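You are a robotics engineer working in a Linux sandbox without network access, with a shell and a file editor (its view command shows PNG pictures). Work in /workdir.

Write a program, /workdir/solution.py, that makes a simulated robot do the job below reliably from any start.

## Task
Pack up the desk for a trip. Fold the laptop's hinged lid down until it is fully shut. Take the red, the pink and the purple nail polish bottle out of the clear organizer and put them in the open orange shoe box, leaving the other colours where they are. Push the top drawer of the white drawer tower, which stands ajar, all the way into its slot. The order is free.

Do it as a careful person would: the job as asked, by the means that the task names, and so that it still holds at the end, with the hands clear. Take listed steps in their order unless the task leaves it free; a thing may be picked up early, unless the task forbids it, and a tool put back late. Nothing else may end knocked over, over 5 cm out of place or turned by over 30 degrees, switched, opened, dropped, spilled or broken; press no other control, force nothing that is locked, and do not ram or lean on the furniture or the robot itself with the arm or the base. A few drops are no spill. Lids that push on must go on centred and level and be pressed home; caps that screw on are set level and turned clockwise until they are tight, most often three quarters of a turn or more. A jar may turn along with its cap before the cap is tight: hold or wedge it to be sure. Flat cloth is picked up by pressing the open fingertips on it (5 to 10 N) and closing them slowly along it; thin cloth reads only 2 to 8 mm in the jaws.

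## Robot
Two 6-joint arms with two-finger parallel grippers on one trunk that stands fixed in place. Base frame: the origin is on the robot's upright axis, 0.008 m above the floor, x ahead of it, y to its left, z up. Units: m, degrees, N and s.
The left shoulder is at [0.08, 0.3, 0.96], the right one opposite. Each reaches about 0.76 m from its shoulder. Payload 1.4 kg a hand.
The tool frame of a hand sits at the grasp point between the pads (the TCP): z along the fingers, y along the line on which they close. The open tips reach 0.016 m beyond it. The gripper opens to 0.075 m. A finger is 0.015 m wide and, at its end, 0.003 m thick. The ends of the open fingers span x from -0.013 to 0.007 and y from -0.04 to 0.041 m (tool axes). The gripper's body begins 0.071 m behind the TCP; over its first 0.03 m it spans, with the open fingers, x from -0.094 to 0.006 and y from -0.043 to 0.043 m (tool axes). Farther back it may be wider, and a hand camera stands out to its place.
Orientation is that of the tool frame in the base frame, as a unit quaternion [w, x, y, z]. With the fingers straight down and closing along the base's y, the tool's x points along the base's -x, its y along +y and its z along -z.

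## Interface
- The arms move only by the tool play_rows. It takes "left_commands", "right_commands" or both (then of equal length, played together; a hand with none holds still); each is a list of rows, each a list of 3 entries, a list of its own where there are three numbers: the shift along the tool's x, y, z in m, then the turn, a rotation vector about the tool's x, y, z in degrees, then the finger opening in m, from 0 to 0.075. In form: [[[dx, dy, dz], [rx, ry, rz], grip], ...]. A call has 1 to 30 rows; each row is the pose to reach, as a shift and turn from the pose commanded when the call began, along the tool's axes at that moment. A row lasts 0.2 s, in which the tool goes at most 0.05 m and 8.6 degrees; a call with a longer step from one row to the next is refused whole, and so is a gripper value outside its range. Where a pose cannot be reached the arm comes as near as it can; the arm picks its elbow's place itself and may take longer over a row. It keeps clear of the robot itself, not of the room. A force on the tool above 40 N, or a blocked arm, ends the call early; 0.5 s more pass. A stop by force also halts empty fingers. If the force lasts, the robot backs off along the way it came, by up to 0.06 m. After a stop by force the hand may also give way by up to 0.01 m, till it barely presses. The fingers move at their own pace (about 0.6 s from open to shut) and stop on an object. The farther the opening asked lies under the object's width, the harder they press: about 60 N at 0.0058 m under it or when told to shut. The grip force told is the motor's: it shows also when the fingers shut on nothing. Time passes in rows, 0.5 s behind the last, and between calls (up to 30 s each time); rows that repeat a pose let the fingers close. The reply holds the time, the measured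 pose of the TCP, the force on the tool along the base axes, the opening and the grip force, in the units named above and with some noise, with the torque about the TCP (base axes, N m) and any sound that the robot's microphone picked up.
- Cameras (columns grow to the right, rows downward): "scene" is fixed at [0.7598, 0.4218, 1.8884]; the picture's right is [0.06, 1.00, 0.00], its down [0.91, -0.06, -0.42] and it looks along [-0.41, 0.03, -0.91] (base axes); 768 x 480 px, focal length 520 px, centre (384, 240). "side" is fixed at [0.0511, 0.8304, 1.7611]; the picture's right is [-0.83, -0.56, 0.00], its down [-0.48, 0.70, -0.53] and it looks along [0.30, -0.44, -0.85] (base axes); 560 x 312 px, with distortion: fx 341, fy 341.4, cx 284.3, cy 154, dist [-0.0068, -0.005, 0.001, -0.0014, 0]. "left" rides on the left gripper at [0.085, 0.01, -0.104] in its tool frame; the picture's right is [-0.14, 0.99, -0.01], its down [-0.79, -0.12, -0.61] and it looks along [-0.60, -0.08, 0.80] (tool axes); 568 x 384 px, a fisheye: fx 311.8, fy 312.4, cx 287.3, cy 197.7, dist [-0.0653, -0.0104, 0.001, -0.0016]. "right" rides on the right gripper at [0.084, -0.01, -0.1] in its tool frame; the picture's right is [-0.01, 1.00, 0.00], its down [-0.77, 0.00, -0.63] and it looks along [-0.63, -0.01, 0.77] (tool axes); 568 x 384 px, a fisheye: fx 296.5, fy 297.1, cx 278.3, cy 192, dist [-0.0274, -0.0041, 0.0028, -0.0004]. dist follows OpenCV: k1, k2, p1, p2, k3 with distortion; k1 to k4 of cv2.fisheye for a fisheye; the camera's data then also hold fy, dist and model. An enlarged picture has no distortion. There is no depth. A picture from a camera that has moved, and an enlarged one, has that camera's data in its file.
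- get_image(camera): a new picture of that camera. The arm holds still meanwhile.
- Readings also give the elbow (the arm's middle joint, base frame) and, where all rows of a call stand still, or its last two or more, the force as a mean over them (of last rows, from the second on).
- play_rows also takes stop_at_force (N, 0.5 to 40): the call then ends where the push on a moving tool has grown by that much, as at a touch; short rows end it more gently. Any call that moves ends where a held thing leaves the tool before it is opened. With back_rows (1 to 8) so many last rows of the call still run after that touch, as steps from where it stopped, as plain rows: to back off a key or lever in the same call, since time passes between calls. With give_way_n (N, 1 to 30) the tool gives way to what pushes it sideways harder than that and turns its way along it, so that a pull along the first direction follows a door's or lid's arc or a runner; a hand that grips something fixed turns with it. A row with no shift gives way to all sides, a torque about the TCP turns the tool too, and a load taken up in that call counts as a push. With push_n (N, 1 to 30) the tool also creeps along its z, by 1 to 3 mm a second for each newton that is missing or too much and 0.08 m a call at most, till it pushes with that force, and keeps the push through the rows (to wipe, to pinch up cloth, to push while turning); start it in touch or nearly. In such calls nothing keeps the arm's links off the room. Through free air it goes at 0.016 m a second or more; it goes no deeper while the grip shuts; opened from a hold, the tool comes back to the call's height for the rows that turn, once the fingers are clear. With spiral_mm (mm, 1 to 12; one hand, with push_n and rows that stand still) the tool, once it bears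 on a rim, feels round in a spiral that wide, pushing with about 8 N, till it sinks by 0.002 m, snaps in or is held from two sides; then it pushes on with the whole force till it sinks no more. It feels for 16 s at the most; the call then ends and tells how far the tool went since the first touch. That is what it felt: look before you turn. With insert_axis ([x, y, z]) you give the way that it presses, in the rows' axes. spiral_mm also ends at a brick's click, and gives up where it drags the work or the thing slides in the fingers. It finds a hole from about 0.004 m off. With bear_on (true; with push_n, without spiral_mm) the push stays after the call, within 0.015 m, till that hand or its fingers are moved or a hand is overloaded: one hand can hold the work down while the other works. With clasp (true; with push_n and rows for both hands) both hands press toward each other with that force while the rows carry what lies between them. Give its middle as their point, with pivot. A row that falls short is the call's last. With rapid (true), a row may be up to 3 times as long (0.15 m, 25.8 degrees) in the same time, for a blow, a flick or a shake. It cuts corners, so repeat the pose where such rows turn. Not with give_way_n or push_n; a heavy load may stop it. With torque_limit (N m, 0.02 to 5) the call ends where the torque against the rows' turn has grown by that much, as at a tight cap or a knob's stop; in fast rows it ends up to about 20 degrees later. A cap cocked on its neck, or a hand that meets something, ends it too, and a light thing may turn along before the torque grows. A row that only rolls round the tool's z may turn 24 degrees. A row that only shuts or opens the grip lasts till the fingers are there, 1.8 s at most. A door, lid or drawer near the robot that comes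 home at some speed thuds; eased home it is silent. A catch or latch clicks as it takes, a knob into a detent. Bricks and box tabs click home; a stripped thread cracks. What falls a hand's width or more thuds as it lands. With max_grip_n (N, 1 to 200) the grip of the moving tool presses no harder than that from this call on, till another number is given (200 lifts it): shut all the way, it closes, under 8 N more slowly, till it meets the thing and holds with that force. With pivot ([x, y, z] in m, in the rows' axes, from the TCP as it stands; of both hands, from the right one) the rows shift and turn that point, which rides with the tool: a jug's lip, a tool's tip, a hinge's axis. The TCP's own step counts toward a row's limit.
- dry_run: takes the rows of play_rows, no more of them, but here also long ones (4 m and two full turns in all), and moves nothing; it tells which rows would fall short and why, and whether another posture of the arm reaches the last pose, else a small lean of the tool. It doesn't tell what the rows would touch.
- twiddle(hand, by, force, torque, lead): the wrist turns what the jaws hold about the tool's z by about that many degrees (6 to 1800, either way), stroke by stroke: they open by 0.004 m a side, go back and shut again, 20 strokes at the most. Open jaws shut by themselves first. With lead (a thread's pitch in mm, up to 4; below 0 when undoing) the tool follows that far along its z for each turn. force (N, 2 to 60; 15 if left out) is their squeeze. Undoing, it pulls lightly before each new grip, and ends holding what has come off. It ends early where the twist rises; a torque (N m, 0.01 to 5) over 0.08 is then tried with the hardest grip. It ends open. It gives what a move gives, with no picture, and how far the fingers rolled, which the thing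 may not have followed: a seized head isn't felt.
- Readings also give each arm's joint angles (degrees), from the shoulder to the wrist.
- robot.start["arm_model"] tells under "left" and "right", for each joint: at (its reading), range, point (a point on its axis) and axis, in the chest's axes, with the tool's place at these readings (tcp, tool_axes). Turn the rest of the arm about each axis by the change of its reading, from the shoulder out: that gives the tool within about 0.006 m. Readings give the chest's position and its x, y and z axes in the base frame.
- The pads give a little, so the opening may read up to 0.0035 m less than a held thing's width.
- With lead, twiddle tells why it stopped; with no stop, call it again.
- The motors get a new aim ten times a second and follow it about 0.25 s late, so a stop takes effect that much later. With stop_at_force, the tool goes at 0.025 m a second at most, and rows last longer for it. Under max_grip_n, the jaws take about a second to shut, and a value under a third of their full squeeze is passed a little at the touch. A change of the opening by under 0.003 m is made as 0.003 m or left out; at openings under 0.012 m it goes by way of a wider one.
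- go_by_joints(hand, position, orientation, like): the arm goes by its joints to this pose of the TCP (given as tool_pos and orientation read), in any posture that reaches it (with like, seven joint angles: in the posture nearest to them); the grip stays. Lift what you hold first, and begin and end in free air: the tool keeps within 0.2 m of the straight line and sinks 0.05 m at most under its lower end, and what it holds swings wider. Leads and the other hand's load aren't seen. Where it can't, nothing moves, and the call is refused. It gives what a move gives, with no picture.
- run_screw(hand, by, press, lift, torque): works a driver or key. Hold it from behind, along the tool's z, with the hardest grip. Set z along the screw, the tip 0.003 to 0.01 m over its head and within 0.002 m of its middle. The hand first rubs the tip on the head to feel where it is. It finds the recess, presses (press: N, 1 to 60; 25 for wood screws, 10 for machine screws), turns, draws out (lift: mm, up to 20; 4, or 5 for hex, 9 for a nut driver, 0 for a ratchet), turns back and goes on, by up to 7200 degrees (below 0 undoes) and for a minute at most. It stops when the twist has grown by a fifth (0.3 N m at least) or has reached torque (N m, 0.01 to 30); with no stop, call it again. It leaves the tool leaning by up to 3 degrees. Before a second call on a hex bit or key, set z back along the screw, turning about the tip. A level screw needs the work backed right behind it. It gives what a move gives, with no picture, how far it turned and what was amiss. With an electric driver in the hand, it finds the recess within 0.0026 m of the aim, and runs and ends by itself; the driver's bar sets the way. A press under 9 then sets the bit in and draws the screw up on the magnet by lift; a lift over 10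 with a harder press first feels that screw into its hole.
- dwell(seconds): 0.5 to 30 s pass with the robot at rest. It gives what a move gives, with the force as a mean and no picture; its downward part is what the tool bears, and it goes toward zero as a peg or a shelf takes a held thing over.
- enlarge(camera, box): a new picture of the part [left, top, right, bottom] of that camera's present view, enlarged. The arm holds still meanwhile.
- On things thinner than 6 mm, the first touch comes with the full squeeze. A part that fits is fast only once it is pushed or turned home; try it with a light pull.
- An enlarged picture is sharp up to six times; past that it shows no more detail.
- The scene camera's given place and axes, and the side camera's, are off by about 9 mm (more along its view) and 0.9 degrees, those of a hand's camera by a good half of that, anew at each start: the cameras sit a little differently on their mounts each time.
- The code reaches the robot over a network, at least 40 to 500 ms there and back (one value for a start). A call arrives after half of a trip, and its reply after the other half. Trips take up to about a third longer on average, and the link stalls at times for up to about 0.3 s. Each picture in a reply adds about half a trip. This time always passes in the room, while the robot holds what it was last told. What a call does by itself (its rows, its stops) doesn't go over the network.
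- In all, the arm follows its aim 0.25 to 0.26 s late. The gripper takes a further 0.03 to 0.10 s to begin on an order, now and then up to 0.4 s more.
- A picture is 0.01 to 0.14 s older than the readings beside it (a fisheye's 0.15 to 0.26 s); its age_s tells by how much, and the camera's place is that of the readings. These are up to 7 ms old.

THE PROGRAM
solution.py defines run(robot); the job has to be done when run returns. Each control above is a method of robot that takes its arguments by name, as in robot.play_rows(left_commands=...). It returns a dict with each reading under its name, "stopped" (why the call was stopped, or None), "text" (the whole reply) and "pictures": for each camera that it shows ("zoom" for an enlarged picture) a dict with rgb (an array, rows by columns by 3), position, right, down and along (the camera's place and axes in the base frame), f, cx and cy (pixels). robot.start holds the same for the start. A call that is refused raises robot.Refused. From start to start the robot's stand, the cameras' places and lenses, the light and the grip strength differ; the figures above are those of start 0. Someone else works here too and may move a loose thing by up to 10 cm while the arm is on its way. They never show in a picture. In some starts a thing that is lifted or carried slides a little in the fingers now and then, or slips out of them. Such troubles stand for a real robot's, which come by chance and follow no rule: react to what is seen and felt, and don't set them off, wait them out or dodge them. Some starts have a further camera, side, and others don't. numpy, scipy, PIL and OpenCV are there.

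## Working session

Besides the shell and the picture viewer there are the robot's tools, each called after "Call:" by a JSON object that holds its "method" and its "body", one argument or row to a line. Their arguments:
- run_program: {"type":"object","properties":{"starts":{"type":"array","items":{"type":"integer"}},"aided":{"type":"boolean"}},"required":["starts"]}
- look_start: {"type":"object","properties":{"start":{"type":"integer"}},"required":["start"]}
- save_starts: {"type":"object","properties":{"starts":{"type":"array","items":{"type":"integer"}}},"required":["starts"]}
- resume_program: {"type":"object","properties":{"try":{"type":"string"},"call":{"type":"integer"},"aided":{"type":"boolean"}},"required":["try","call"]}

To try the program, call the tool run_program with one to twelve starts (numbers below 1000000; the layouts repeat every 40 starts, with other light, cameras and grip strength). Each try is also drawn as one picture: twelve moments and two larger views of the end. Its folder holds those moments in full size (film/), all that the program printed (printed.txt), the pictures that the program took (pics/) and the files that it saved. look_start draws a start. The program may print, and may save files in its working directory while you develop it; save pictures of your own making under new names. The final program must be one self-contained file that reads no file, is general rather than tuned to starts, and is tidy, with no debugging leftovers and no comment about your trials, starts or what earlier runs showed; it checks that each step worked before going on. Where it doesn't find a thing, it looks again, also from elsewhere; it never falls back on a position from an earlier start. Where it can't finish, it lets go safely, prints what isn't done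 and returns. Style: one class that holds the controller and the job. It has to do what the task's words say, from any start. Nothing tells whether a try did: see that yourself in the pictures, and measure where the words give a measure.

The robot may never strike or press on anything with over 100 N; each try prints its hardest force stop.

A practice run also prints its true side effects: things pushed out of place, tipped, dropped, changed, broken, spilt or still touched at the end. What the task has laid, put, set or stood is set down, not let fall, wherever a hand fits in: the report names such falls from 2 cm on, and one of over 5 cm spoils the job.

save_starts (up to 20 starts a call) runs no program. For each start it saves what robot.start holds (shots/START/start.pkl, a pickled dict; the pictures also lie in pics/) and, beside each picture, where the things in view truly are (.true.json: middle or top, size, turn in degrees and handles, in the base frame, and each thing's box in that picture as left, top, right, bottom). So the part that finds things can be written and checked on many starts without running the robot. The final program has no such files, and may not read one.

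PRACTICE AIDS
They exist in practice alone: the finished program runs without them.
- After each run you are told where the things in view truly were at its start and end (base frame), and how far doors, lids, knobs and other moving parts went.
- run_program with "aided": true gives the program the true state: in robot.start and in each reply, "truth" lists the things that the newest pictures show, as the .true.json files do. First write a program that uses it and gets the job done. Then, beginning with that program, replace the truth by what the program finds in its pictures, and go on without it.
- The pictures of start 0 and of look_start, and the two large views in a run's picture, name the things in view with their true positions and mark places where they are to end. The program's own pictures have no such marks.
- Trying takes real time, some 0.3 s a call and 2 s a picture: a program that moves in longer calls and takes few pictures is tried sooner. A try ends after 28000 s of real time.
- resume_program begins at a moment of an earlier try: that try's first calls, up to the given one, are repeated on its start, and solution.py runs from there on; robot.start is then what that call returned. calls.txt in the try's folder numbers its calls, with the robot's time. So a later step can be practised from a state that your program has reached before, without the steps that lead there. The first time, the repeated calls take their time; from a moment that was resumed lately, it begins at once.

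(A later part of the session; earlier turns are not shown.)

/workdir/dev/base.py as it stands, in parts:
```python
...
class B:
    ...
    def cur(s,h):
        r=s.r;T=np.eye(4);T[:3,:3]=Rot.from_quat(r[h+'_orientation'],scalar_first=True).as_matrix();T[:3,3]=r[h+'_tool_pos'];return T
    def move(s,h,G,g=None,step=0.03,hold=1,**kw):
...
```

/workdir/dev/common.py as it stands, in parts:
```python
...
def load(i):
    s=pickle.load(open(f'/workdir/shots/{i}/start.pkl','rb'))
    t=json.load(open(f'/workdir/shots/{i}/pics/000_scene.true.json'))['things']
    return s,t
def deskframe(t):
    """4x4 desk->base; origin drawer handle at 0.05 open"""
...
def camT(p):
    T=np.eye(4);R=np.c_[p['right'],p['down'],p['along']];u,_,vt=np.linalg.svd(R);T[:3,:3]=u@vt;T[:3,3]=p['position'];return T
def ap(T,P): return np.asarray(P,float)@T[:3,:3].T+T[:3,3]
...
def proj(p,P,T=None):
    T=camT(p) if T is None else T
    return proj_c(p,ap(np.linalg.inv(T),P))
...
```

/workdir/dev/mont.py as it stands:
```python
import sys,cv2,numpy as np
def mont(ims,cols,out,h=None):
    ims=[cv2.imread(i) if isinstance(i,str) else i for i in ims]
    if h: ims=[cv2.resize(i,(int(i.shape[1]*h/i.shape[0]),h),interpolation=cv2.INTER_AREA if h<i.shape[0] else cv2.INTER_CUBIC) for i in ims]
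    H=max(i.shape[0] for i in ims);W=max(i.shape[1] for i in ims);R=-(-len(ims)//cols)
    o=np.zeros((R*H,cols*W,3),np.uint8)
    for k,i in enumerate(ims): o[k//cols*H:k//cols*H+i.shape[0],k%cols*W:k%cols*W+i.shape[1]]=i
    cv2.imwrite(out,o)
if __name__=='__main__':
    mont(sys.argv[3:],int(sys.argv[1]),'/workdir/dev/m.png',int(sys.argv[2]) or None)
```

View /workdir/dev/m.png

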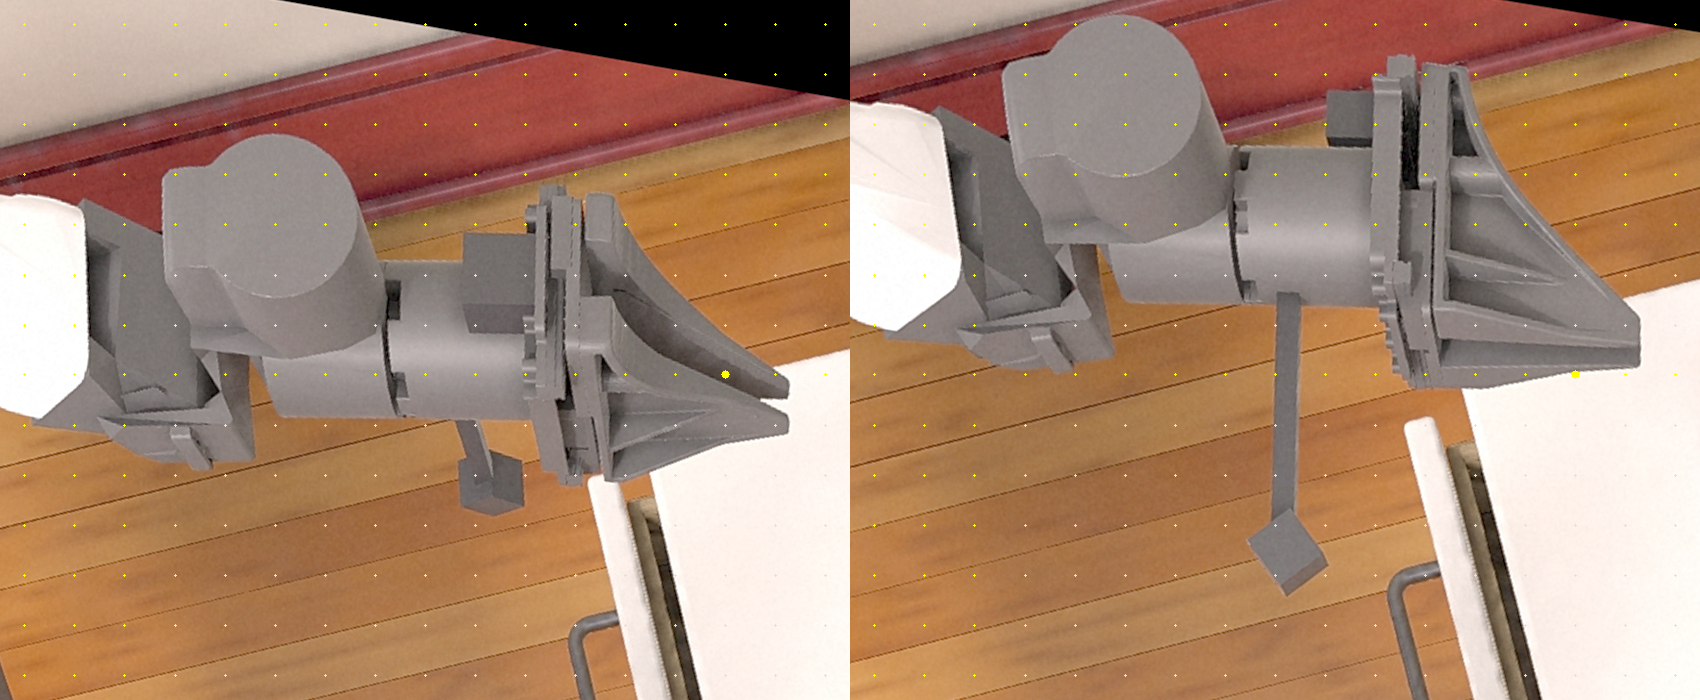

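View /workdir/dev/m2.png

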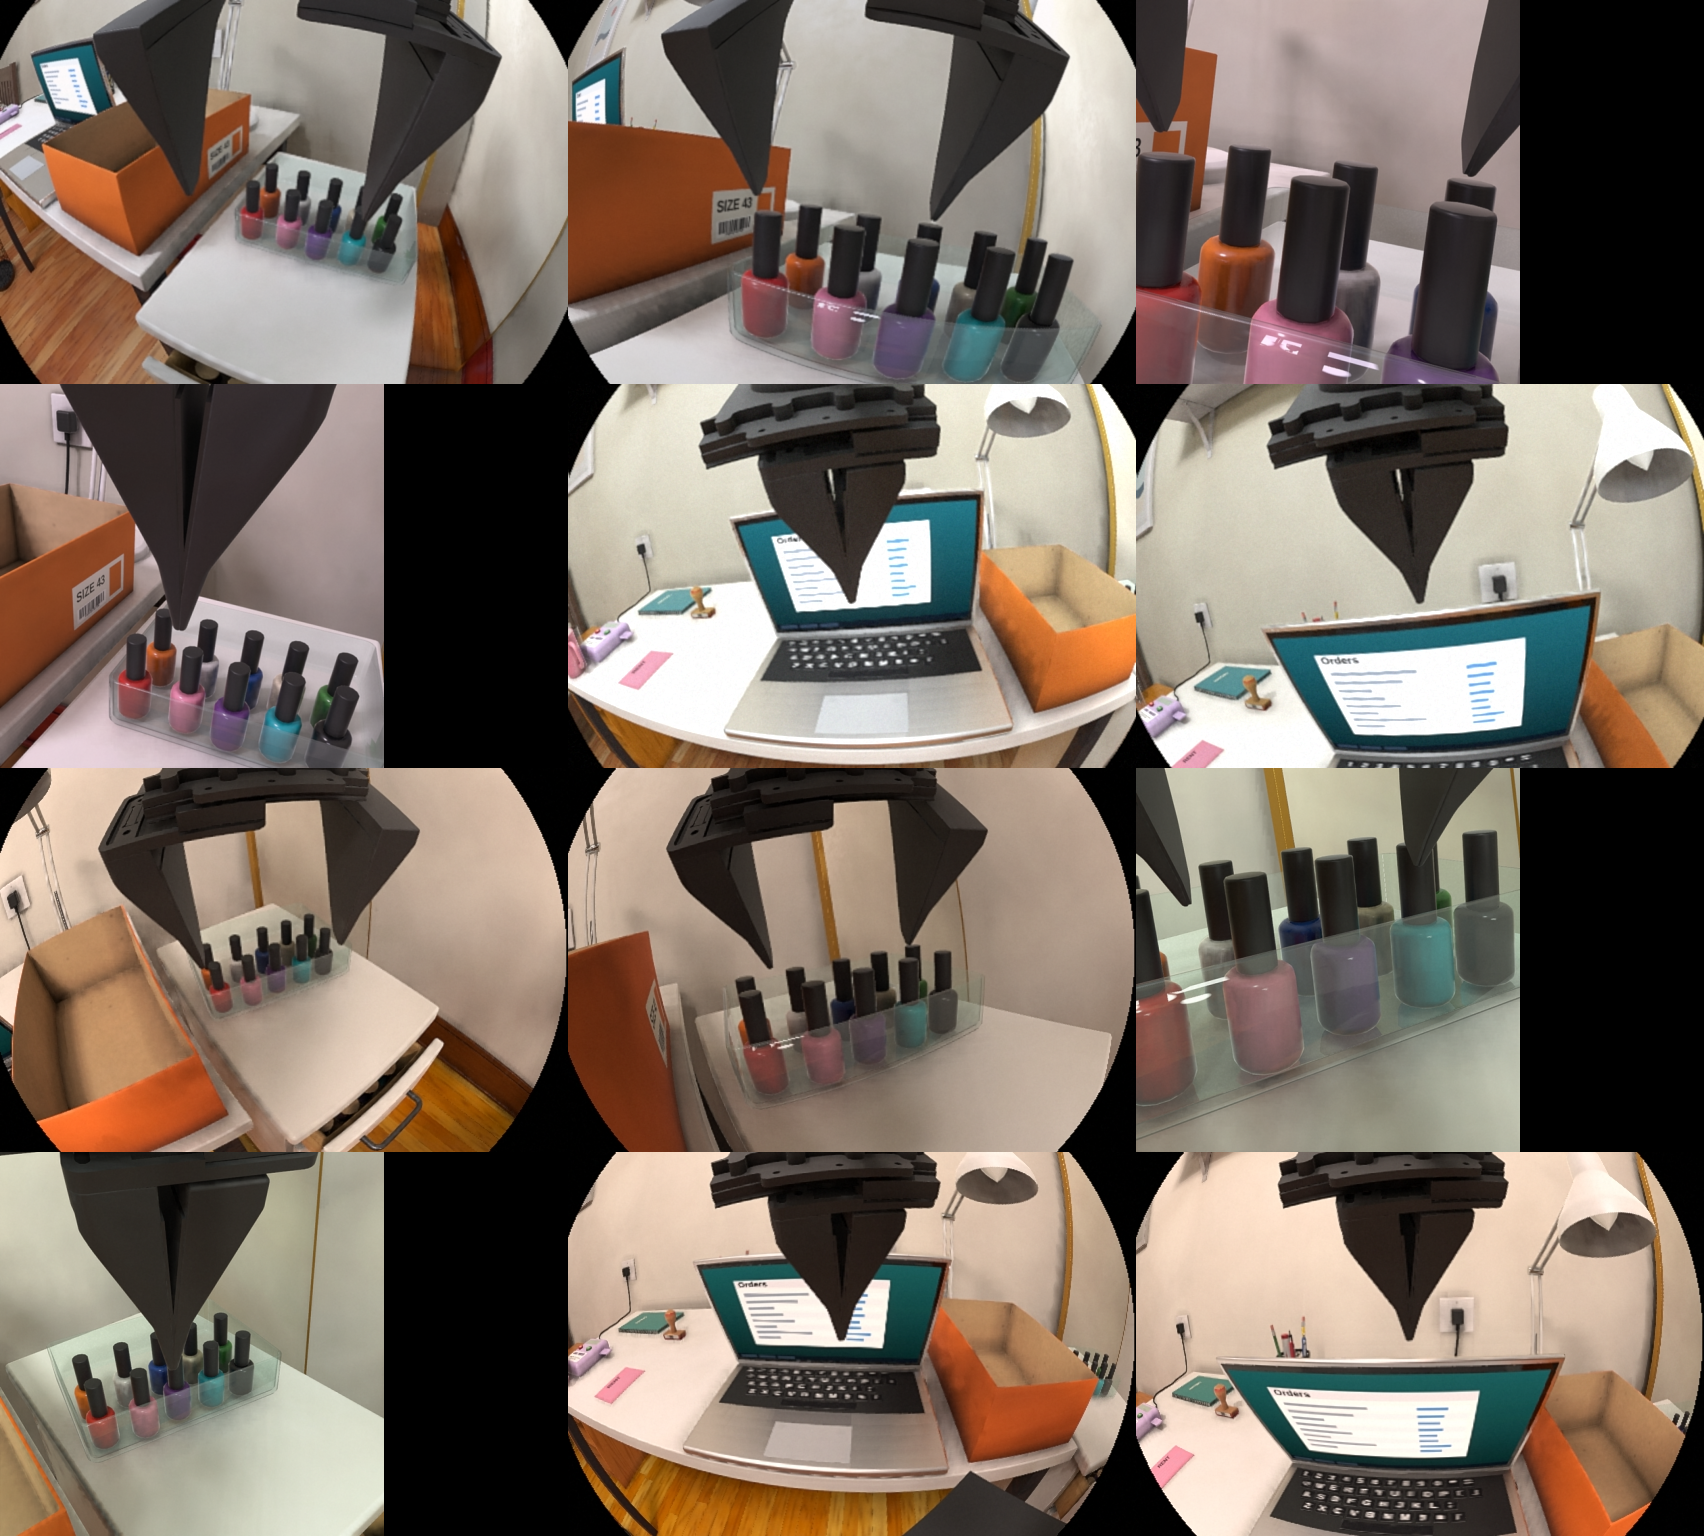

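```bash
cd /workdir/dev
cat > eng.py <<'EOF'
from common import *
def tool(r,h):
    T=np.eye(4);T[:3,:3]=Rot.from_quat(r[h+'_orientation'],scalar_first=True).as_matrix();T[:3,3]=r[h+'_tool_pos'];return T
def fr(p=(0,0,0),r=(0,0,0)):
    T=np.eye(4);T[:3,:3]=cv2.Rodrigues(np.array(r,float))[0];T[:3,3]=p;return T
def feat(rgb,s=0.8):
    return cv2.GaussianBlur(np.log(rgb.astype(np.float32)+20),(0,0),s)
def samp(F,q):
    sh=q.shape[:-1];q=(q-0.5).astype(np.float32).reshape(-1,q.shape[-2],2)
    return cv2.remap(F,q[...,0],q[...,1],cv2.INTER_LINEAR,borderValue=(np.nan,)*4).reshape(*sh,-1)
def lines(segs,n=12):
    segs=np.asarray(segs,float);t=(np.arange(n)+.5)/n
    P=(segs[:,:1]+(segs[:,1:]-segs[:,:1])*t[:,None]).reshape(-1,3);d=np.repeat(segs[:,1]-segs[:,0],n,0)
    return np.stack([P,P+d*1e-3],1)
def loop(c): c=np.asarray(c,float);return np.stack([c,np.roll(c,-1,0)],1)
def rect(u0,u1,v0,v1,z): return np.array([[u0,v0,z],[u1,v0,z],[u1,v1,z],[u0,v1,z]])
def fit(F,fun,x0,sig,reaches,mask=None,thr=0.03):
    x0=np.array(x0,float);x=x0.copy();sig=np.array(sig,float)
    for R in reaches:
        e=fun(x);q=e[:,0];t=e[:,1]-q;n=np.c_[t[:,1],-t[:,0]]/np.linalg.norm(t,axis=1)[:,None]
        s=np.arange(-R-1,R+1.1,.5)
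        pr=samp(F,q[:,None]+n[:,None]*s[:,None])
        g=np.linalg.norm(pr[:,2:]-pr[:,:-2],axis=2);s=s[1:-1];g=np.nan_to_num(g)
        pk=(g[:,1:-1]>=g[:,2:])&(g[:,1:-1]>g[:,:-2])&(g[:,2:]>0)&(g[:,:-2]>0)
        sc=np.sqrt(np.minimum(g[:,1:-1],.5))*pk*np.exp(-(s[1:-1]/R)**2);k=sc.argmax(1)+1;i=np.arange(len(q))
        a,b,c=g[i,k-1],g[i,k],g[i,k+1];off=s[k]+.25*(a-c)/np.minimum(a-2*b+c,-1e-6);ok=(b>thr)&(sc.max(1)>0);off=np.where(ok,off,0)
        J=np.stack([((fun(x+np.eye(len(x))[j]*sig*1e-3)[:,0]-q)*n).sum(1)*1e3 for j in range(len(x))],1)
        d=np.zeros(len(x))
        for c in np.geomspace(R,max(R/6,.5),6):
            w=ok/(1+((off-J@d)/c)**2)**2/max(c,1)**2
            d=np.linalg.solve(J.T@(J*w[:,None])+np.eye(len(x)),J.T@(w*off)+(x0-x)/sig)
        x=x+d*sig
    res=off-J@d
    return x,ok&(abs(res)<1.2),res
def draw(rgb,e,good,k=1):
    im=cv2.resize(rgb[:,:,::-1],None,fx=k,fy=k,interpolation=cv2.INTER_CUBIC)
    for q,g in zip(e[:,0],good):
        if np.all(np.abs(q)<5000): cv2.circle(im,(int(q[0]*k),int(q[1]*k)),1,(0,255,0) if g else (255,0,255),-1)
    return im
def bottle(foot,eye,sh=(.013,.0074,.037,.068,.0115),up=(0,0,1)):
    rb,rc,hc,ht,rf=sh;up=np.array(up,float);foot=np.array(foot,float);f=eye-foot;f=f-up*(f@up);dist=np.linalg.norm(f);f/=dist;l=np.cross(up,f)
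    pt=lambda r,a,h:foot+r*(np.cos(a)*f+np.sin(a)*l)+h*up
    out=[]
    for r,h0,h1 in((rb,.006,.029),(rc,.042,.066)):
        a=np.arccos(r/dist);out.append(lines([[pt(r,a,h0),pt(r,a,h1)],[pt(r,-a,h1),pt(r,-a,h0)]],8))
    for r,h,a0 in((rf,0,0),(rc,hc,0),(rc*.95,ht,np.pi)):
        out.append(np.array([[pt(r,a,h),pt(r,a+1e-3,h)] for a in a0+np.linspace(-.8,.8,8)]))
    return np.concatenate(out)
def things(r):
    t=r['truth'];return t['things'] if isinstance(t,dict) else t
EOF
cat > z1.py <<'EOF'
from eng import *
from mont import mont
L=pickle.load(open('../runs/005_start21/log.pkl','rb'))
print([x[0] for x in L])
g=lambda L,t,k=0:[list(r['pictures'].values())[0] for tag,r,st in L if tag.startswith(t)][k]
L2=pickle.load(open('../runs/005_start20/log.pkl','rb'))
print([r for tag,r,st in L if tag.startswith('botz')][1]['truth'])
mont([g(L,'botz',1)['rgb'][::-1,::-1,::-1],g(L,'tower')['rgb'][:,:,::-1],g(L2,'fingz',0)['rgb'][::-1,::-1,::-1],g(L2,'tower')['rgb'][:,:,::-1]],2,'m.png')
EOF
python3 z1.py | cut -c1-1500
```

```text
['start', 'park:scene', 'tower:scene', 'org:scene', 'laptop:scene', 'bot:left', 'bot:left', 'bot:left', 'bot:left', 'bot:left', 'bot:left', 'botz:left', 'bot:left', 'botz:left', 'bot:left', 'bot:left', 'fing:left', 'fingz:left', 'fing:left', 'fingz:left', 'fing:left', 'fingz:left', 'lap:left', 'lap:left', 'lap:left', 'lap:left', 'lap:left']
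[{'name': 'laptop lid', 'centre': [0.305, 0.71, 0.884], 'handles': [[0.276, 0.681, 0.987]], 'moves': 'turns', 'axis': [-0.7, 0.71, 0.0], 'pivot': [0.333, 0.737, 0.781], 'now': 68.2, 'shut_open': [0.0, 125.0]}, {'name': 'nail polish bottle', 'centre': [0.607, 0.318, 0.792], 'size': [0.027, 0.027, 0.07], 'yaw': 29.0, 'tilt': 0, 'foot_top_z': [0.757, 0.827]}, {'name': 'shoe box', 'centre': [0.5, 0.495, 0.824], 'size': [0.328, 0.201, 0.122], 'yaw': 45.0, 'tilt': 0, 'foot_top_z': [0.763, 0.885]}, {'name': 'nail polish bottle', 'centre': [0.641, 0.299, 0.792], 'size': [0.027, 0.027, 0.07], 'yaw': -169.0, 'tilt': 0, 'foot_top_z': [0.757, 0.827]}, {'name': 'nail polish bottle', 'centre': [0.67, 0.277, 0.792], 'size': [0.027, 0.027, 0.07], 'yaw': -7.0, 'tilt': 0, 'foot_top_z': [0.757, 0.827]}, {'name': 'top drawer tower drawer', 'centre': [0.609, 0.23, 0.642], 'handles': [[0.486, 0.109, 0.658]], 'moves': 'slides', 'axis': [-0.71, -0.7, 0.0], 'now': 0.05, 'shut_open': [0.0, 0.274]}, {'name': 'nail polish bottle', 'centre': [0.637, 0.357, 0.792], 'size': [0.027, 0.027, 0.07], 'yaw': -37.0, 'tilt': 0, 'foot_top_z': [0.757, 0.827]}, {'name': 'nail polish bottle', 'centre': [0.668, 0.334, 0.792], 'size': [0.027, 0.027, 0.07], 'yaw': -37.0, 'tilt': 0, 'foot_top_z': [0.757, 0.827]}, {'name': 'nail polish bottle', 'centre': [0.698, 0.311, 0.792], 'size': [0.027, 0.027, 0.07], 'yaw': -37.0, 'tilt': 0, 'foot_top_z': [0.757, 0.827]}, {'name': 'nail polish bottle', 'centre': [0.699, 0.255, 0.792]
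```

View /workdir/dev/m.png

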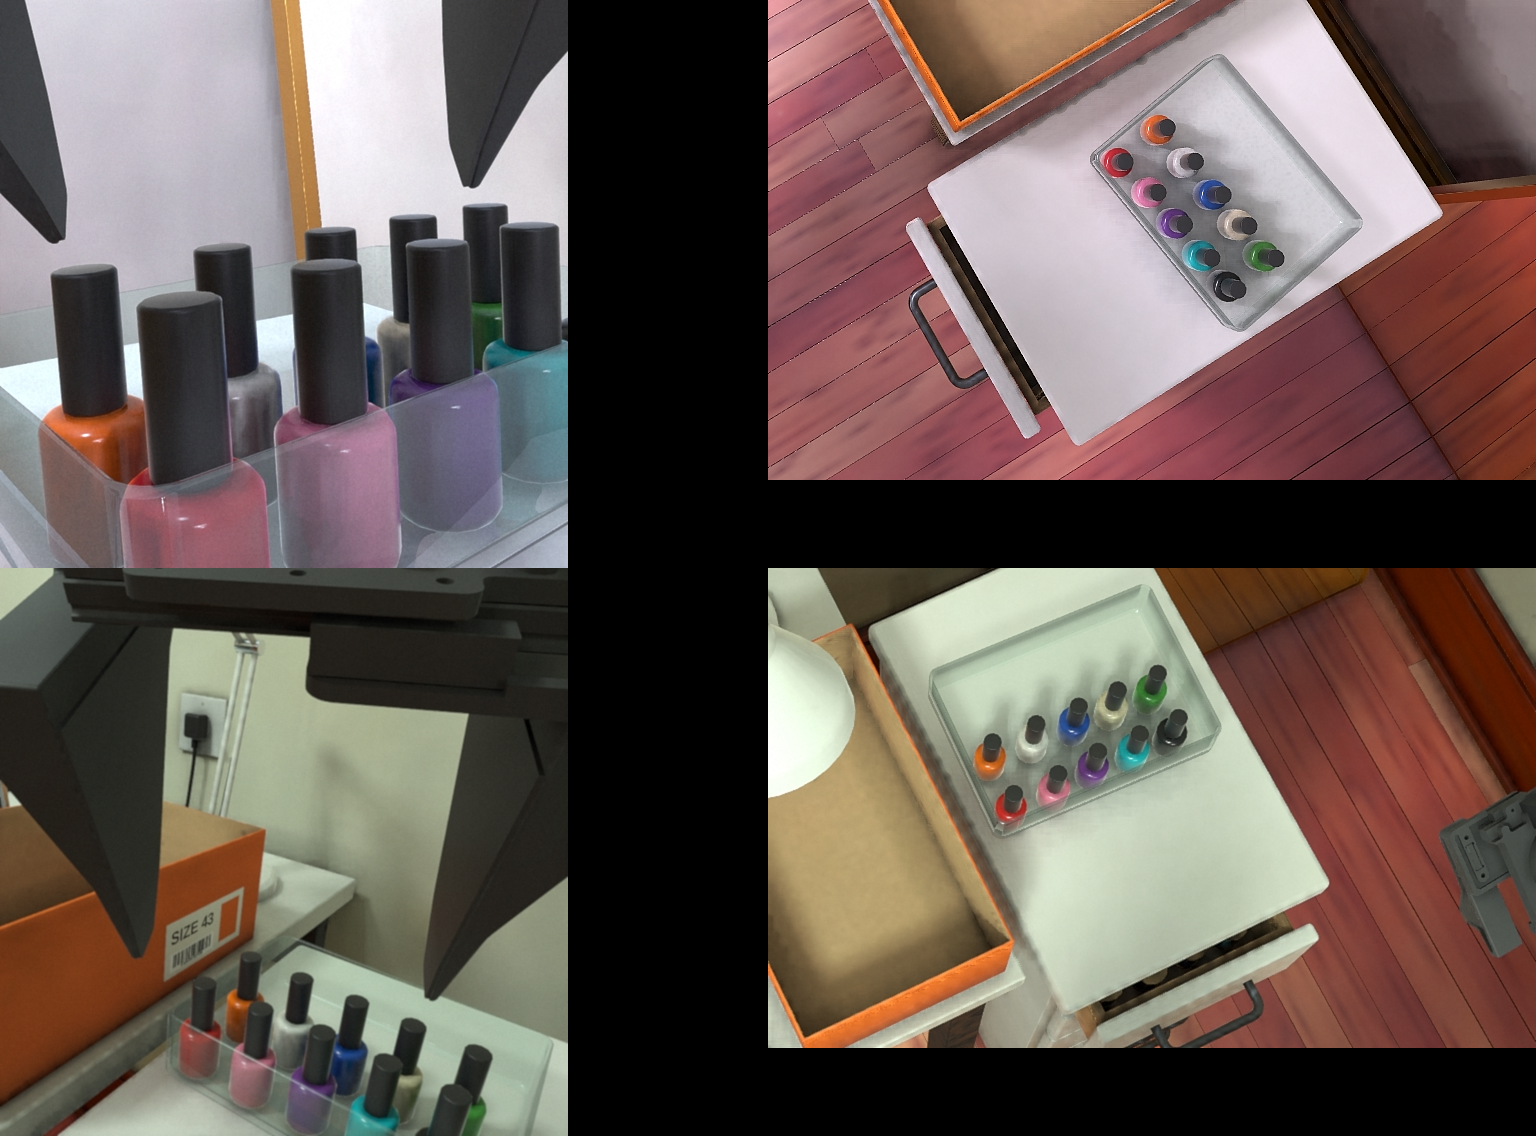

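Call:
{"method": "save_starts", "body": {
  "starts": [40,41,45,48,51,65,71,79,85,105,111,119]
}}

```text
shots/40: start.pkl, pics/000_scene.true.json, pics/000_right.true.json, pics/000_left.true.json, pics/000_side.true.json
shots/41: start.pkl, pics/000_scene.true.json, pics/000_right.true.json, pics/000_left.true.json, pics/000_side.true.json
shots/45: start.pkl, pics/000_scene.true.json, pics/000_right.true.json, pics/000_left.true.json, pics/000_side.true.json
shots/48: start.pkl, pics/000_scene.true.json, pics/000_right.true.json, pics/000_left.true.json, pics/000_side.true.json
shots/51: start.pkl, pics/000_scene.true.json, pics/000_right.true.json, pics/000_left.true.json, pics/000_side.true.json
shots/65: start.pkl, pics/000_scene.true.json, pics/000_right.true.json, pics/000_left.true.json, pics/000_side.true.json
shots/71: start.pkl, pics/000_scene.true.json, pics/000_right.true.json, pics/000_left.true.json, pics/000_side.true.json
shots/79: start.pkl, pics/000_scene.true.json, pics/000_right.true.json, pics/000_left.true.json, pics/000_side.true.json
shots/85: start.pkl, pics/000_scene.true.json, pics/000_right.true.json, pics/000_left.true.json, pics/000_side.true.json
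shots/105: start.pkl, pics/000_scene.true.json, pics/000_right.true.json, pics/000_left.true.json, pics/000_side.true.json
shots/111: start.pkl, pics/000_scene.true.json, pics/000_right.true.json, pics/000_left.true.json, pics/000_side.true.json
shots/119: start.pkl, pics/000_scene.true.json, pics/000_right.true.json, pics/000_left.true.json, pics/000_side.true.json
```

```bash
cd /workdir/dev && cat > sizes.py <<'EOF'
from common import *
import os
print([ (i,sorted(set(x['size'][2] for x in load(i)[1] if 'nail' in x['name']))) for i in range(40)])
print(set(tuple(x['size']) for i in range(40) for x in load(i)[1] if x['name']=='laptop'))
for i in (0,40,1,41,5,45,85,8,48,11,51,25,65,105,31,71,111,39,79,119):
    s,t=load(i);D=np.linalg.inv(deskframe(t));f=lambda n:[x for x in t if n in x['name']]
    print(i,list(s['pictures'])[3:],s['pictures']['scene']['position'].round(2),'sh',ap(D,[.06,.3,.96]).round(3),'lid',f('lid')[0]['now'],'box',ap(D,f('shoe')[0]['centre'])[:2].round(3),f('shoe')[0]['size'][0],'b',ap(D,f('nail')[0]['centre'])[:2].round(3),f('nail')[0]['size'][2],f('drawer')[0]['now'])
EOF
python3 sizes.py
```

```text
[(0, [0.068]), (1, [0.066]), (2, [0.072]), (3, [0.072]), (4, [0.067]), (5, [0.07]), (6, [0.069]), (7, [0.073]), (8, [0.065]), (9, [0.075]), (10, [0.076]), (11, [0.071]), (12, [0.075]), (13, [0.067]), (14, [0.07]), (15, [0.069]), (16, [0.07]), (17, [0.071]), (18, [0.07]), (19, [0.075]), (20, [0.07]), (21, [0.07]), (22, [0.07]), (23, [0.069]), (24, [0.067]), (25, [0.067]), (26, [0.066]), (27, [0.068]), (28, [0.069]), (29, [0.067]), (30, [0.069]), (31, [0.068]), (32, [0.076]), (33, [0.072]), (34, [0.07]), (35, [0.065]), (36, [0.072]), (37, [0.065]), (38, [0.067]), (39, [0.065])]
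{(0.33, 0.225, 0.016)}
0 ['side'] [0.76 0.42 1.89] sh [-0.185  0.418  0.313] lid 65.3 box [0.282 0.264] 0.328 b [0.237 0.084] 0.068 0.05
40 ['side'] [0.38 0.37 1.97] sh [-0.185  0.418  0.313] lid 65.1 box [0.282 0.264] 0.328 b [0.237 0.084] 0.068 0.05
1 ['side'] [0.61 0.08 1.93] sh [-0.21   0.424  0.305] lid 67.7 box [0.281 0.265] 0.32 b [0.212 0.069] 0.066 0.05
41 ['side'] [0.56 0.04 1.93] sh [-0.21   0.424  0.305] lid 67.7 box [0.281 0.265] 0.32 b [0.212 0.069] 0.066 0.05
5 ['side'] [0.31 0.22 1.83] sh [-0.387  0.439  0.301] lid 74.8 box [0.282 0.264] 0.327 b [0.263 0.078] 0.07 0.05
45 ['side'] [ 0.53 -0.12  2.22] sh [-0.387  0.439  0.301] lid 74.7 box [0.282 0.264] 0.327 b [0.263 0.078] 0.07 0.05
85 ['side'] [ 0.68 -0.15  1.86] sh [-0.387  0.439  0.301] lid 74.8 box [0.282 0.264] 0.327 b [0.263 0.078] 0.07 0.05
8 ['side'] [0.02 0.39 2.28] sh [-0.132  0.386  0.309] lid 83.2 box [0.281 0.265] 0.336 b [0.234 0.073] 0.065 0.05
48 ['side'] [0.29 0.36 1.97] sh [-0.132  0.386  0.309] lid 83.2 box [0.281 0.265] 0.336 b [0.234 0.073] 0.065 0.05
11 ['side'] [0.5  0.22 1.87] sh [-0.353  0.483  0.301] lid 79.0 box [0.281 0.264] 0.288 b [0.232 0.097] 0.071 0.05
51 ['side'] [0.5  0.22 1.87] sh [-0.353  0.483  0.301] lid 79.0 box [0.281 0.264] 0.288 b [0.232 0.097] 0.071 0.05
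25 ['side'] [ 0.67 -0.23  2.22] sh [-0.374  0.294  0.308] lid 65.8 box [0.282 0.264] 0.31 b [0.262 0.101] 0.067 0.05
65 ['side'] [ 0.47 -0.04  1.91] sh [-0.374  0.294  0.308] lid 65.8 box [0.282 0.264] 0.31 b [0.262 0.101] 0.067 0.05
105 ['side'] [0.5  0.32 1.91] sh [-0.374  0.294  0.308] lid 65.8 box [0.282 0.264] 0.31 b [0.262 0.101] 0.067 0.05
31 ['side'] [0.44 0.14 1.85] sh [-0.401  0.432  0.312] lid 74.8 box [0.281 0.264] 0.3 b [0.245 0.068] 0.068 0.05
71 ['side'] [ 0.45 -0.22  1.83] sh [-0.401  0.432  0.312] lid 74.7 box [0.281 0.264] 0.3 b [0.245 0.068] 0.068 0.05
111 ['side'] [ 0.48 -0.23  2.19] sh [-0.401  0.432  0.312] lid 74.7 box [0.281 0.264] 0.3 b [0.245 0.068] 0.068 0.05
39 ['side'] [0.68 0.26 1.94] sh [-0.241  0.461  0.312] lid 71.9 box [0.281 0.264] 0.332 b [0.226 0.075] 0.065 0.05
79 ['side'] [0.63 0.25 1.95] sh [-0.241  0.461  0.312] lid 71.9 box [0.281 0.264] 0.332 b [0.226 0.075] 0.065 0.05
119 ['side'] [0.59 0.16 1.95] sh [-0.241  0.461  0.312] lid 71.9 box [0.281 0.264] 0.332 b [0.226 0.075] 0.065 0.05
```

```bash
cd /workdir/dev
cat > dims.py <<'EOF'
from eng import *
def onplane(p,D,q,z):
    T=np.linalg.inv(D)@camT(p);d=T[:3,:3]@np.array([(q[0]-p['cx'])/p['f'],(q[1]-p['cy'])/p['f'],1]);return T[:3,3]+d*(z-T[2,3])/d[2]
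g=lambda L,t,k=0:[list(r['pictures'].values())[0] for tag,r,st in L if tag.startswith(t)][k]
L=pickle.load(open('../runs/005_start21/log.pkl','rb'));t=things(L[0][1]);D=deskframe(t);p=g(L,'tower')
print(ap(np.linalg.inv(D),p['position']))
red=ap(np.linalg.inv(D),[x for x in t if 'nail' in x['name']][0]['centre']);o=onplane(p,D,(1125-768,161),.169)-red;o[2]=0;print(o)
for q,z in(((926,186),.095),((1077,447),.095),((1445,213),.095),((905,224),.075),((1028,440),.075),((918,216),.075),((1040,433),.075),((934,338),0),((957,131),.227),((954,146),.105)): print(q,onplane(p,D,(q[0]-768,q[1]),z)-o)
L=pickle.load(open('../runs/005_start20/log.pkl','rb'));t=things(L[0][1]);D=deskframe(t);p=g(L,'tower')
print(ap(np.linalg.inv(D),p['position']))
red=ap(np.linalg.inv(D),[x for x in t if 'nail' in x['name']][0]['centre']);o=onplane(p,D,(1016-768,794-568),.169)-red;o[2]=0;print(o)
for q,z in(((1064,1012),.095),((1330,884),.095),((868,626),.095),((1091,1020),.075),((1097,1032),.075),((1310,922),.075),((1318,933),.075),((1024,974),.105)): print(q,onplane(p,D,(q[0]-768,q[1]-568),z)-o)
EOF
python3 dims.py
```

```text
[0.0648 0.1277 1.3293]
[-0.0059  0.0145  0.    ]
(926, 186) [0.0719 0.1354 0.095 ]
(1077, 447) [ 0.0711 -0.1313  0.095 ]
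(1445, 213) [ 0.4729 -0.1315  0.095 ]
(905, 224) [0.0371 0.1156 0.075 ]
(1028, 440) [ 0.036  -0.1074  0.075 ]
(918, 216) [0.0513 0.1157 0.075 ]
(1040, 433) [ 0.0485 -0.1078  0.075 ]
(934, 338) [0.0042 0.0071 0.    ]
(957, 131) [0.1172 0.1587 0.227 ]
(954, 146) [0.1128 0.1534 0.105 ]
[-0.0954  0.3852  1.5413]
[0.0161 0.0187 0.    ]
(1064, 1012) [0.0706 0.1389 0.095 ]
(1330, 884) [ 0.0721 -0.1332  0.095 ]
(868, 626) [0.4824 0.1401 0.095 ]
(1091, 1020) [0.056  0.1169 0.075 ]
(1097, 1032) [0.0439 0.117  0.075 ]
(1310, 922) [ 0.0509 -0.1061  0.075 ]
(1318, 933) [ 0.0386 -0.1077  0.075 ]
(1024, 974) [0.1155 0.1572 0.105 ]
```

```bash
cd /workdir/dev && cat > err.py <<'EOF'
from eng import *
from mont import mont
import sys,itertools
def world(t,D,eye,allb):
    b=[x for x in t if 'shoe' in x['name']][0];c=ap(np.linalg.inv(D),b['centre']);s=np.array(b['size'])/2
    top=rect(c[0]-s[0],c[0]+s[0],c[1]-s[1],c[1]+s[1],c[2]+s[2]);bot=top-[0,0,2*s[2]]
    segs=[loop(top),loop(rect(.071,.474,-.133,.134,.095)),np.stack([top,bot],1)[[0,1,3]],loop(bot)[[0,3]]]
    P=[ap(D,lines(np.concatenate(segs),20))]
    for x in allb:
        P.append(bottle([*x['centre'][:2],x['foot_top_z'][0]],eye,np.array((.013,.0074,.037,.068,.0115))*x['size'][2]/.068)[::2])
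    return np.concatenate(P)
ims=[];out={}
for run in sys.argv[1:]:
    L=pickle.load(open(f'../runs/{run}/log.pkl','rb'));t=things(L[0][1]);D=deskframe(t)
    allb={tuple(x['centre']):x for _,r,_ in L for x in things(r) if 'nail' in x['name']}.values()
    prev=None
    for k,(tag,r,st) in enumerate(L):
        if not tag.startswith('bot:'):continue
        h=tag.split(':')[1];p=r['pictures'][h];T=tool(st,h);M=np.linalg.inv(T)@camT(p);P=world(t,D,p['position'],allb);F=feat(p['rgb'])
        cam=lambda x:T@fr(x[:3],x[3:])@M
        fun=lambda x:proj(p,P,cam(x))
        if prev is None:
            Fb=cv2.GaussianBlur(F,(0,0),2.5);G=[cv2.Sobel(Fb,-1,1,0),cv2.Sobel(Fb,-1,0,1)];sc=[]
            c=[np.r_[0,0,0,np.radians(a)] for a in itertools.product(np.arange(-7,7.1,1),repeat=3)]
            for x in c:
                e=fun(x);tt=e[:,1]-e[:,0];tt/=np.linalg.norm(tt,axis=1)[:,None]
                sc.append(np.nansum(np.linalg.norm(samp(G[0],e[:,0])*tt[:,1:]-samp(G[1],e[:,0])*tt[:,:1],axis=1).clip(0,.6)))
            st0=[c[i] for i in np.argsort(sc)[-25:]]
        else: st0=[prev+np.random.randn(6)*[.002,.002,.002,.01,.01,.01] for _ in range(12)]
        x,good,res=max((fit(F,fun,x0,[.01]*3+[.05]*3,(10,6,4,3,2,2)) for x0 in st0),key=lambda o:o[1].sum());prev=x
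        print(run,h,'q',np.array(st[h+'_joint angles'])[[0,1,3,4,5,6]].round(0),'tool dp',(x[:3]*1e3).round(1),'base dp',(T[:3,:3]@x[:3]*1e3).round(1),'rot',np.degrees(x[3:]).round(1),good.sum(),len(good))
        out[run,k]=x
        if k==[i for i,l in enumerate(L) if l[0].startswith('bot:')][2]: ims.append(draw(p['rgb'],fun(x),good,1.4)[::-1,::-1])
mont(ims[:4],2,'m.png');pickle.dump(out,open('err.pkl','wb'))
EOF
time python3 err.py 004_start9 004_start3 005_start11 005_start20 005_start21
```

```text
004_start9 right q [18. 49. 29. 83. 90. -0.] tool dp [14.4  2.1 20.6] base dp [ -7.1  -0.3 -24.2] rot [-0.3  5.1 -0.4] 358 540
004_start9 right q [18. 42. 52. 65. 90.  0.] tool dp [ 5.3 -8.2 23.9] base dp [  5.9  -6.7 -24.2] rot [-1.   3.4  0.5] 342 540
004_start9 right q [18. 60. 19. 76. 90. -0.] tool dp [ 0.8 -8.9 18.9] base dp [  9.9  -6.2 -17.3] rot [-2.2  6.6 -0.6] 223 540
004_start9 right q [18. 62. 25. 59. 90.  0.] tool dp [ 3.2 -3.7 15.6] base dp [  6.9  -1.6 -14.7] rot [-2.9  7.  -1.2] 221 540
004_start9 right q [18. 53. 56. 27. 90.  0.] tool dp [ 8.9 -7.6 20.1] base dp [  9.6  -4.7 -20.6] rot [-0.9  5.  -0.3] 218 540
004_start9 right q [18. 51. 67. 12. 90.  0.] tool dp [ 9.6 -6.2 21.2] base dp [ 11.4  -2.7 -21.1] rot [0.3 4.1 0.3] 224 540
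004_start9 right q [18. 54. 65. 10. 90.  0.] tool dp [ 9.5 -5.7 21. ] base dp [ 11.8  -2.1 -20.5] rot [0.3 3.9 0.3] 214 540
004_start9 right q [18. 48. 68. 15. 90. -0.] tool dp [ 9.8 -7.3 22.3] base dp [ 12.   -3.8 -22.1] rot [-0.3  4.   0.5] 261 540
004_start9 right q [18. 41. 53. 61. 90.  0.] tool dp [ 6.  -7.4 19.1] base dp [  5.   -6.3 -19.8] rot [-0.   3.5  0.5] 362 540
004_start3 left q [ 1. 24. 72. 73. 94. 21.] tool dp [ 8.   3.6 -5.5] base dp [-9.6  0.3  3.9] rot [-0.7  3.  -4.3] 392 540
004_start3 left q [ 3. 12. 98. 48. 99. 20.] tool dp [ 8.7  6.1 -3. ] base dp [-10.7   2.8  -0.7] rot [-0.7  3.3 -4.5] 349 540
004_start3 left q [ 1. 20. 89. 47. 98. 18.] tool dp [ 5.9  4.3 -3.7] base dp [-8.   1.8  0.8] rot [-0.4  4.3 -4. ] 335 540
004_start3 left q [  0.  23.  93.  31. 101.  16.] tool dp [ 8.   4.1 -1.2] base dp [-8.1  1.5 -3.6] rot [-0.3  4.3 -3.8] 302 540
004_start3 left q [  0.  23. 106.   8. 104.  14.] tool dp [11.2  4.   0. ] base dp [-8.7  1.1 -7.9] rot [-0.3  4.1 -3.7] 296 540
004_start3 left q [  0.  26. 112.  -6. 105.  13.] tool dp [12.5  6.4 -0.1] base dp [-9.9  3.2 -9.5] rot [-0.2  3.7 -3.8] 266 540
004_start3 left q [  0.  30. 112. -10. 105.  13.] tool dp [11.8  5.7 -0.5] base dp [-9.4  2.8 -8.6] rot [ 0.2  3.9 -3.7] 244 540
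004_start3 left q [  1.  22. 112.  -1. 105.  13.] tool dp [12.7  6.3  0.6] base dp [ -9.4   3.5 -10. ] rot [-0.2  4.1 -3.6] 278 540
004_start3 left q [  4.  11.  99.  47. 100.  21.] tool dp [ 8.8  6.5 -2.6] base dp [-10.7   3.2  -1.3] rot [-0.8  3.3 -4.3] 350 540
005_start11 right q [19. 51. 26. 87. 90.  0.] tool dp [-0.9 -4.4 -5.3] base dp [ 0.9 -4.4  5.3] rot [-0.6  1.6  5.6] 368 540
005_start11 right q [19. 46. 46. 61. 90.  0.] tool dp [ 1.5 -4.6 -3.2] base dp [-1.1 -5.2  2.2] rot [-0.6  1.5  5.7] 358 540
005_start11 right q [19. 51. 38. 54. 90.  0.] tool dp [ 4.1 -4.1 -2.5] base dp [-3.2 -5.5 -0.4] rot [-0.7  1.   5.7] 383 540
005_start11 right q [19. 56. 40. 43. 90.  0.] tool dp [ 2.8 -3.3 -2.6] base dp [-2.5 -4.4  0.1] rot [-0.9  1.5  5.7] 363 540
005_start11 right q [19. 59. 43. 33. 90.  0.] tool dp [ 3.4 -4.2 -2.7] base dp [-2.8 -5.4 -0.5] rot [-0.7  1.4  5.9] 337 540
005_start11 right q [19. 59. 55. 18. 90.  0.] tool dp [ 3.2 -1.7 -3. ] base dp [-3.6 -3.  -0.4] rot [0.2 2.  5.6] 248 540
005_start11 right q [19. 60. 53. 16. 90.  0.] tool dp [ 4.1 -1.6 -3.4] base dp [-4.5 -3.2 -1.1] rot [-0.1  1.2  6.2] 275 540
005_start11 right q [19. 55. 56. 20. 90.  0.] tool dp [ 4.6 -1.6 -2.6] base dp [-4.2 -3.1 -1.8] rot [-0.3  1.3  6.1] 295 540
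005_start11 right q [19. 49. 37. 68. 90. -0.] tool dp [ 5.  -0.6 -4. ] base dp [-5.7 -2.6  1.4] rot [-0.4  0.6  5.8] 375 540
005_start20 right q [18. 14. 87. 64. 90.  0.] tool dp [ 6.  -3.1 -4.6] base dp [-5.8 -5.   2.9] rot [ 3.1 -1.3 -1. ] 397 540
005_start20 right q [18. 14. 95. 42. 90.  0.] tool dp [ 6.1 -2.2 -5.4] base dp [-6.9 -4.4  1.9] rot [ 2.8 -1.2 -1.2] 421 540
005_start20 right q [17. 20. 95. 31. 90.  0.] tool dp [ 3.7 -4.7 -5.5] base dp [-4.5 -6.4  2.5] rot [ 2.  -0.6 -1.1] 423 540
005_start20 right q [17. 24. 94. 19. 90. -0.] tool dp [ 4.  -4.6 -5.6] base dp [-5.  -6.4  1.4] rot [ 2.  -0.6 -0.9] 373 540
005_start20 right q [17. 29. 96.  9. 90. -0.] tool dp [ 3.9 -4.6 -5. ] base dp [-4.6 -6.3  0.8] rot [ 1.9 -0.7 -1. ] 350 540
005_start20 right q [ 17.  32. 103.  -5.  90.   0.] tool dp [ 4.7 -2.8 -6.4] base dp [-6.7 -5.   0.5] rot [ 2.2 -0.9 -0.8] 366 540
005_start20 right q [ 17.  36. 103.  -8.  90.   0.] tool dp [ 3.  -3.4 -6.4] base dp [-5.5 -5.3  2. ] rot [ 2.3 -0.5 -1.2] 333 540
005_start20 right q [ 17.  28. 103.  -2.  90.   0.] tool dp [ 5.4 -4.7 -5.5] base dp [-6.  -6.8 -0.6] rot [ 2.3 -0.9 -1. ] 360 540
005_start20 right q [17. 17. 92. 46. 90.  0.] tool dp [ 5.7 -3.3 -5.1] base dp [-6.1 -5.3  2.2] rot [ 3.  -1.1 -1. ] 398 540
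005_start21 left q [ 7. 21. 76. 70. 96. 23.] tool dp [-2.3 -4.6 -2.4] base dp [ 2.8 -4.   2.9] rot [-0.4 -2.8 -5.1] 361 540
005_start21 left q [  6.  20.  86.  48. 100.  20.] tool dp [-1.2 -2.5 -2.8] base dp [ 0.5 -2.5  3. ] rot [-0.1 -3.  -4.9] 325 540
005_start21 left q [  5.  23.  86.  38. 102.  17.] tool dp [-6.8 -2.7 -4. ] base dp [ 3.8 -1.7  7.2] rot [-0.2 -1.7 -4.8] 303 540
005_start21 left q [  4.  28.  86.  25. 103.  15.] tool dp [-6.3 -3.  -5.2] base dp [ 1.8 -2.6  8.1] rot [-0.2 -1.5 -4.8] 293 540
005_start21 left q [  3.  32.  89.  15. 104.  14.] tool dp [-6.2 -2.6 -6.2] base dp [ 0.7 -2.5  8.7] rot [-0.  -1.7 -5. ] 301 540
005_start21 left q [  3.  34.  96.   1. 104.  12.] tool dp [-6.4 -2.5 -6.2] base dp [ 0.1 -2.6  8.9] rot [-0.  -1.9 -5.3] 272 540
005_start21 left q [  3.  38.  96.  -2. 104.  12.] tool dp [-6.1 -2.4 -7.1] base dp [-0.7 -2.8  9.2] rot [ 0.2 -2.1 -5. ] 257 540
005_start21 left q [  3.  30.  96.   5. 105.  12.] tool dp [-6.8  0.4 -5.3] base dp [0.2 0.5 8.7] rot [-0.2 -1.6 -5.2] 282 540
005_start21 left q [  6.  23.  82.  52. 100.  20.] tool dp [-5.9  0.2 -4.9] base dp [3.2 1.  6.9] rot [-0.2 -1.7 -4.9] 330 540
real	0m9.201s
user	0m9.294s
sys	0m0.084s
```

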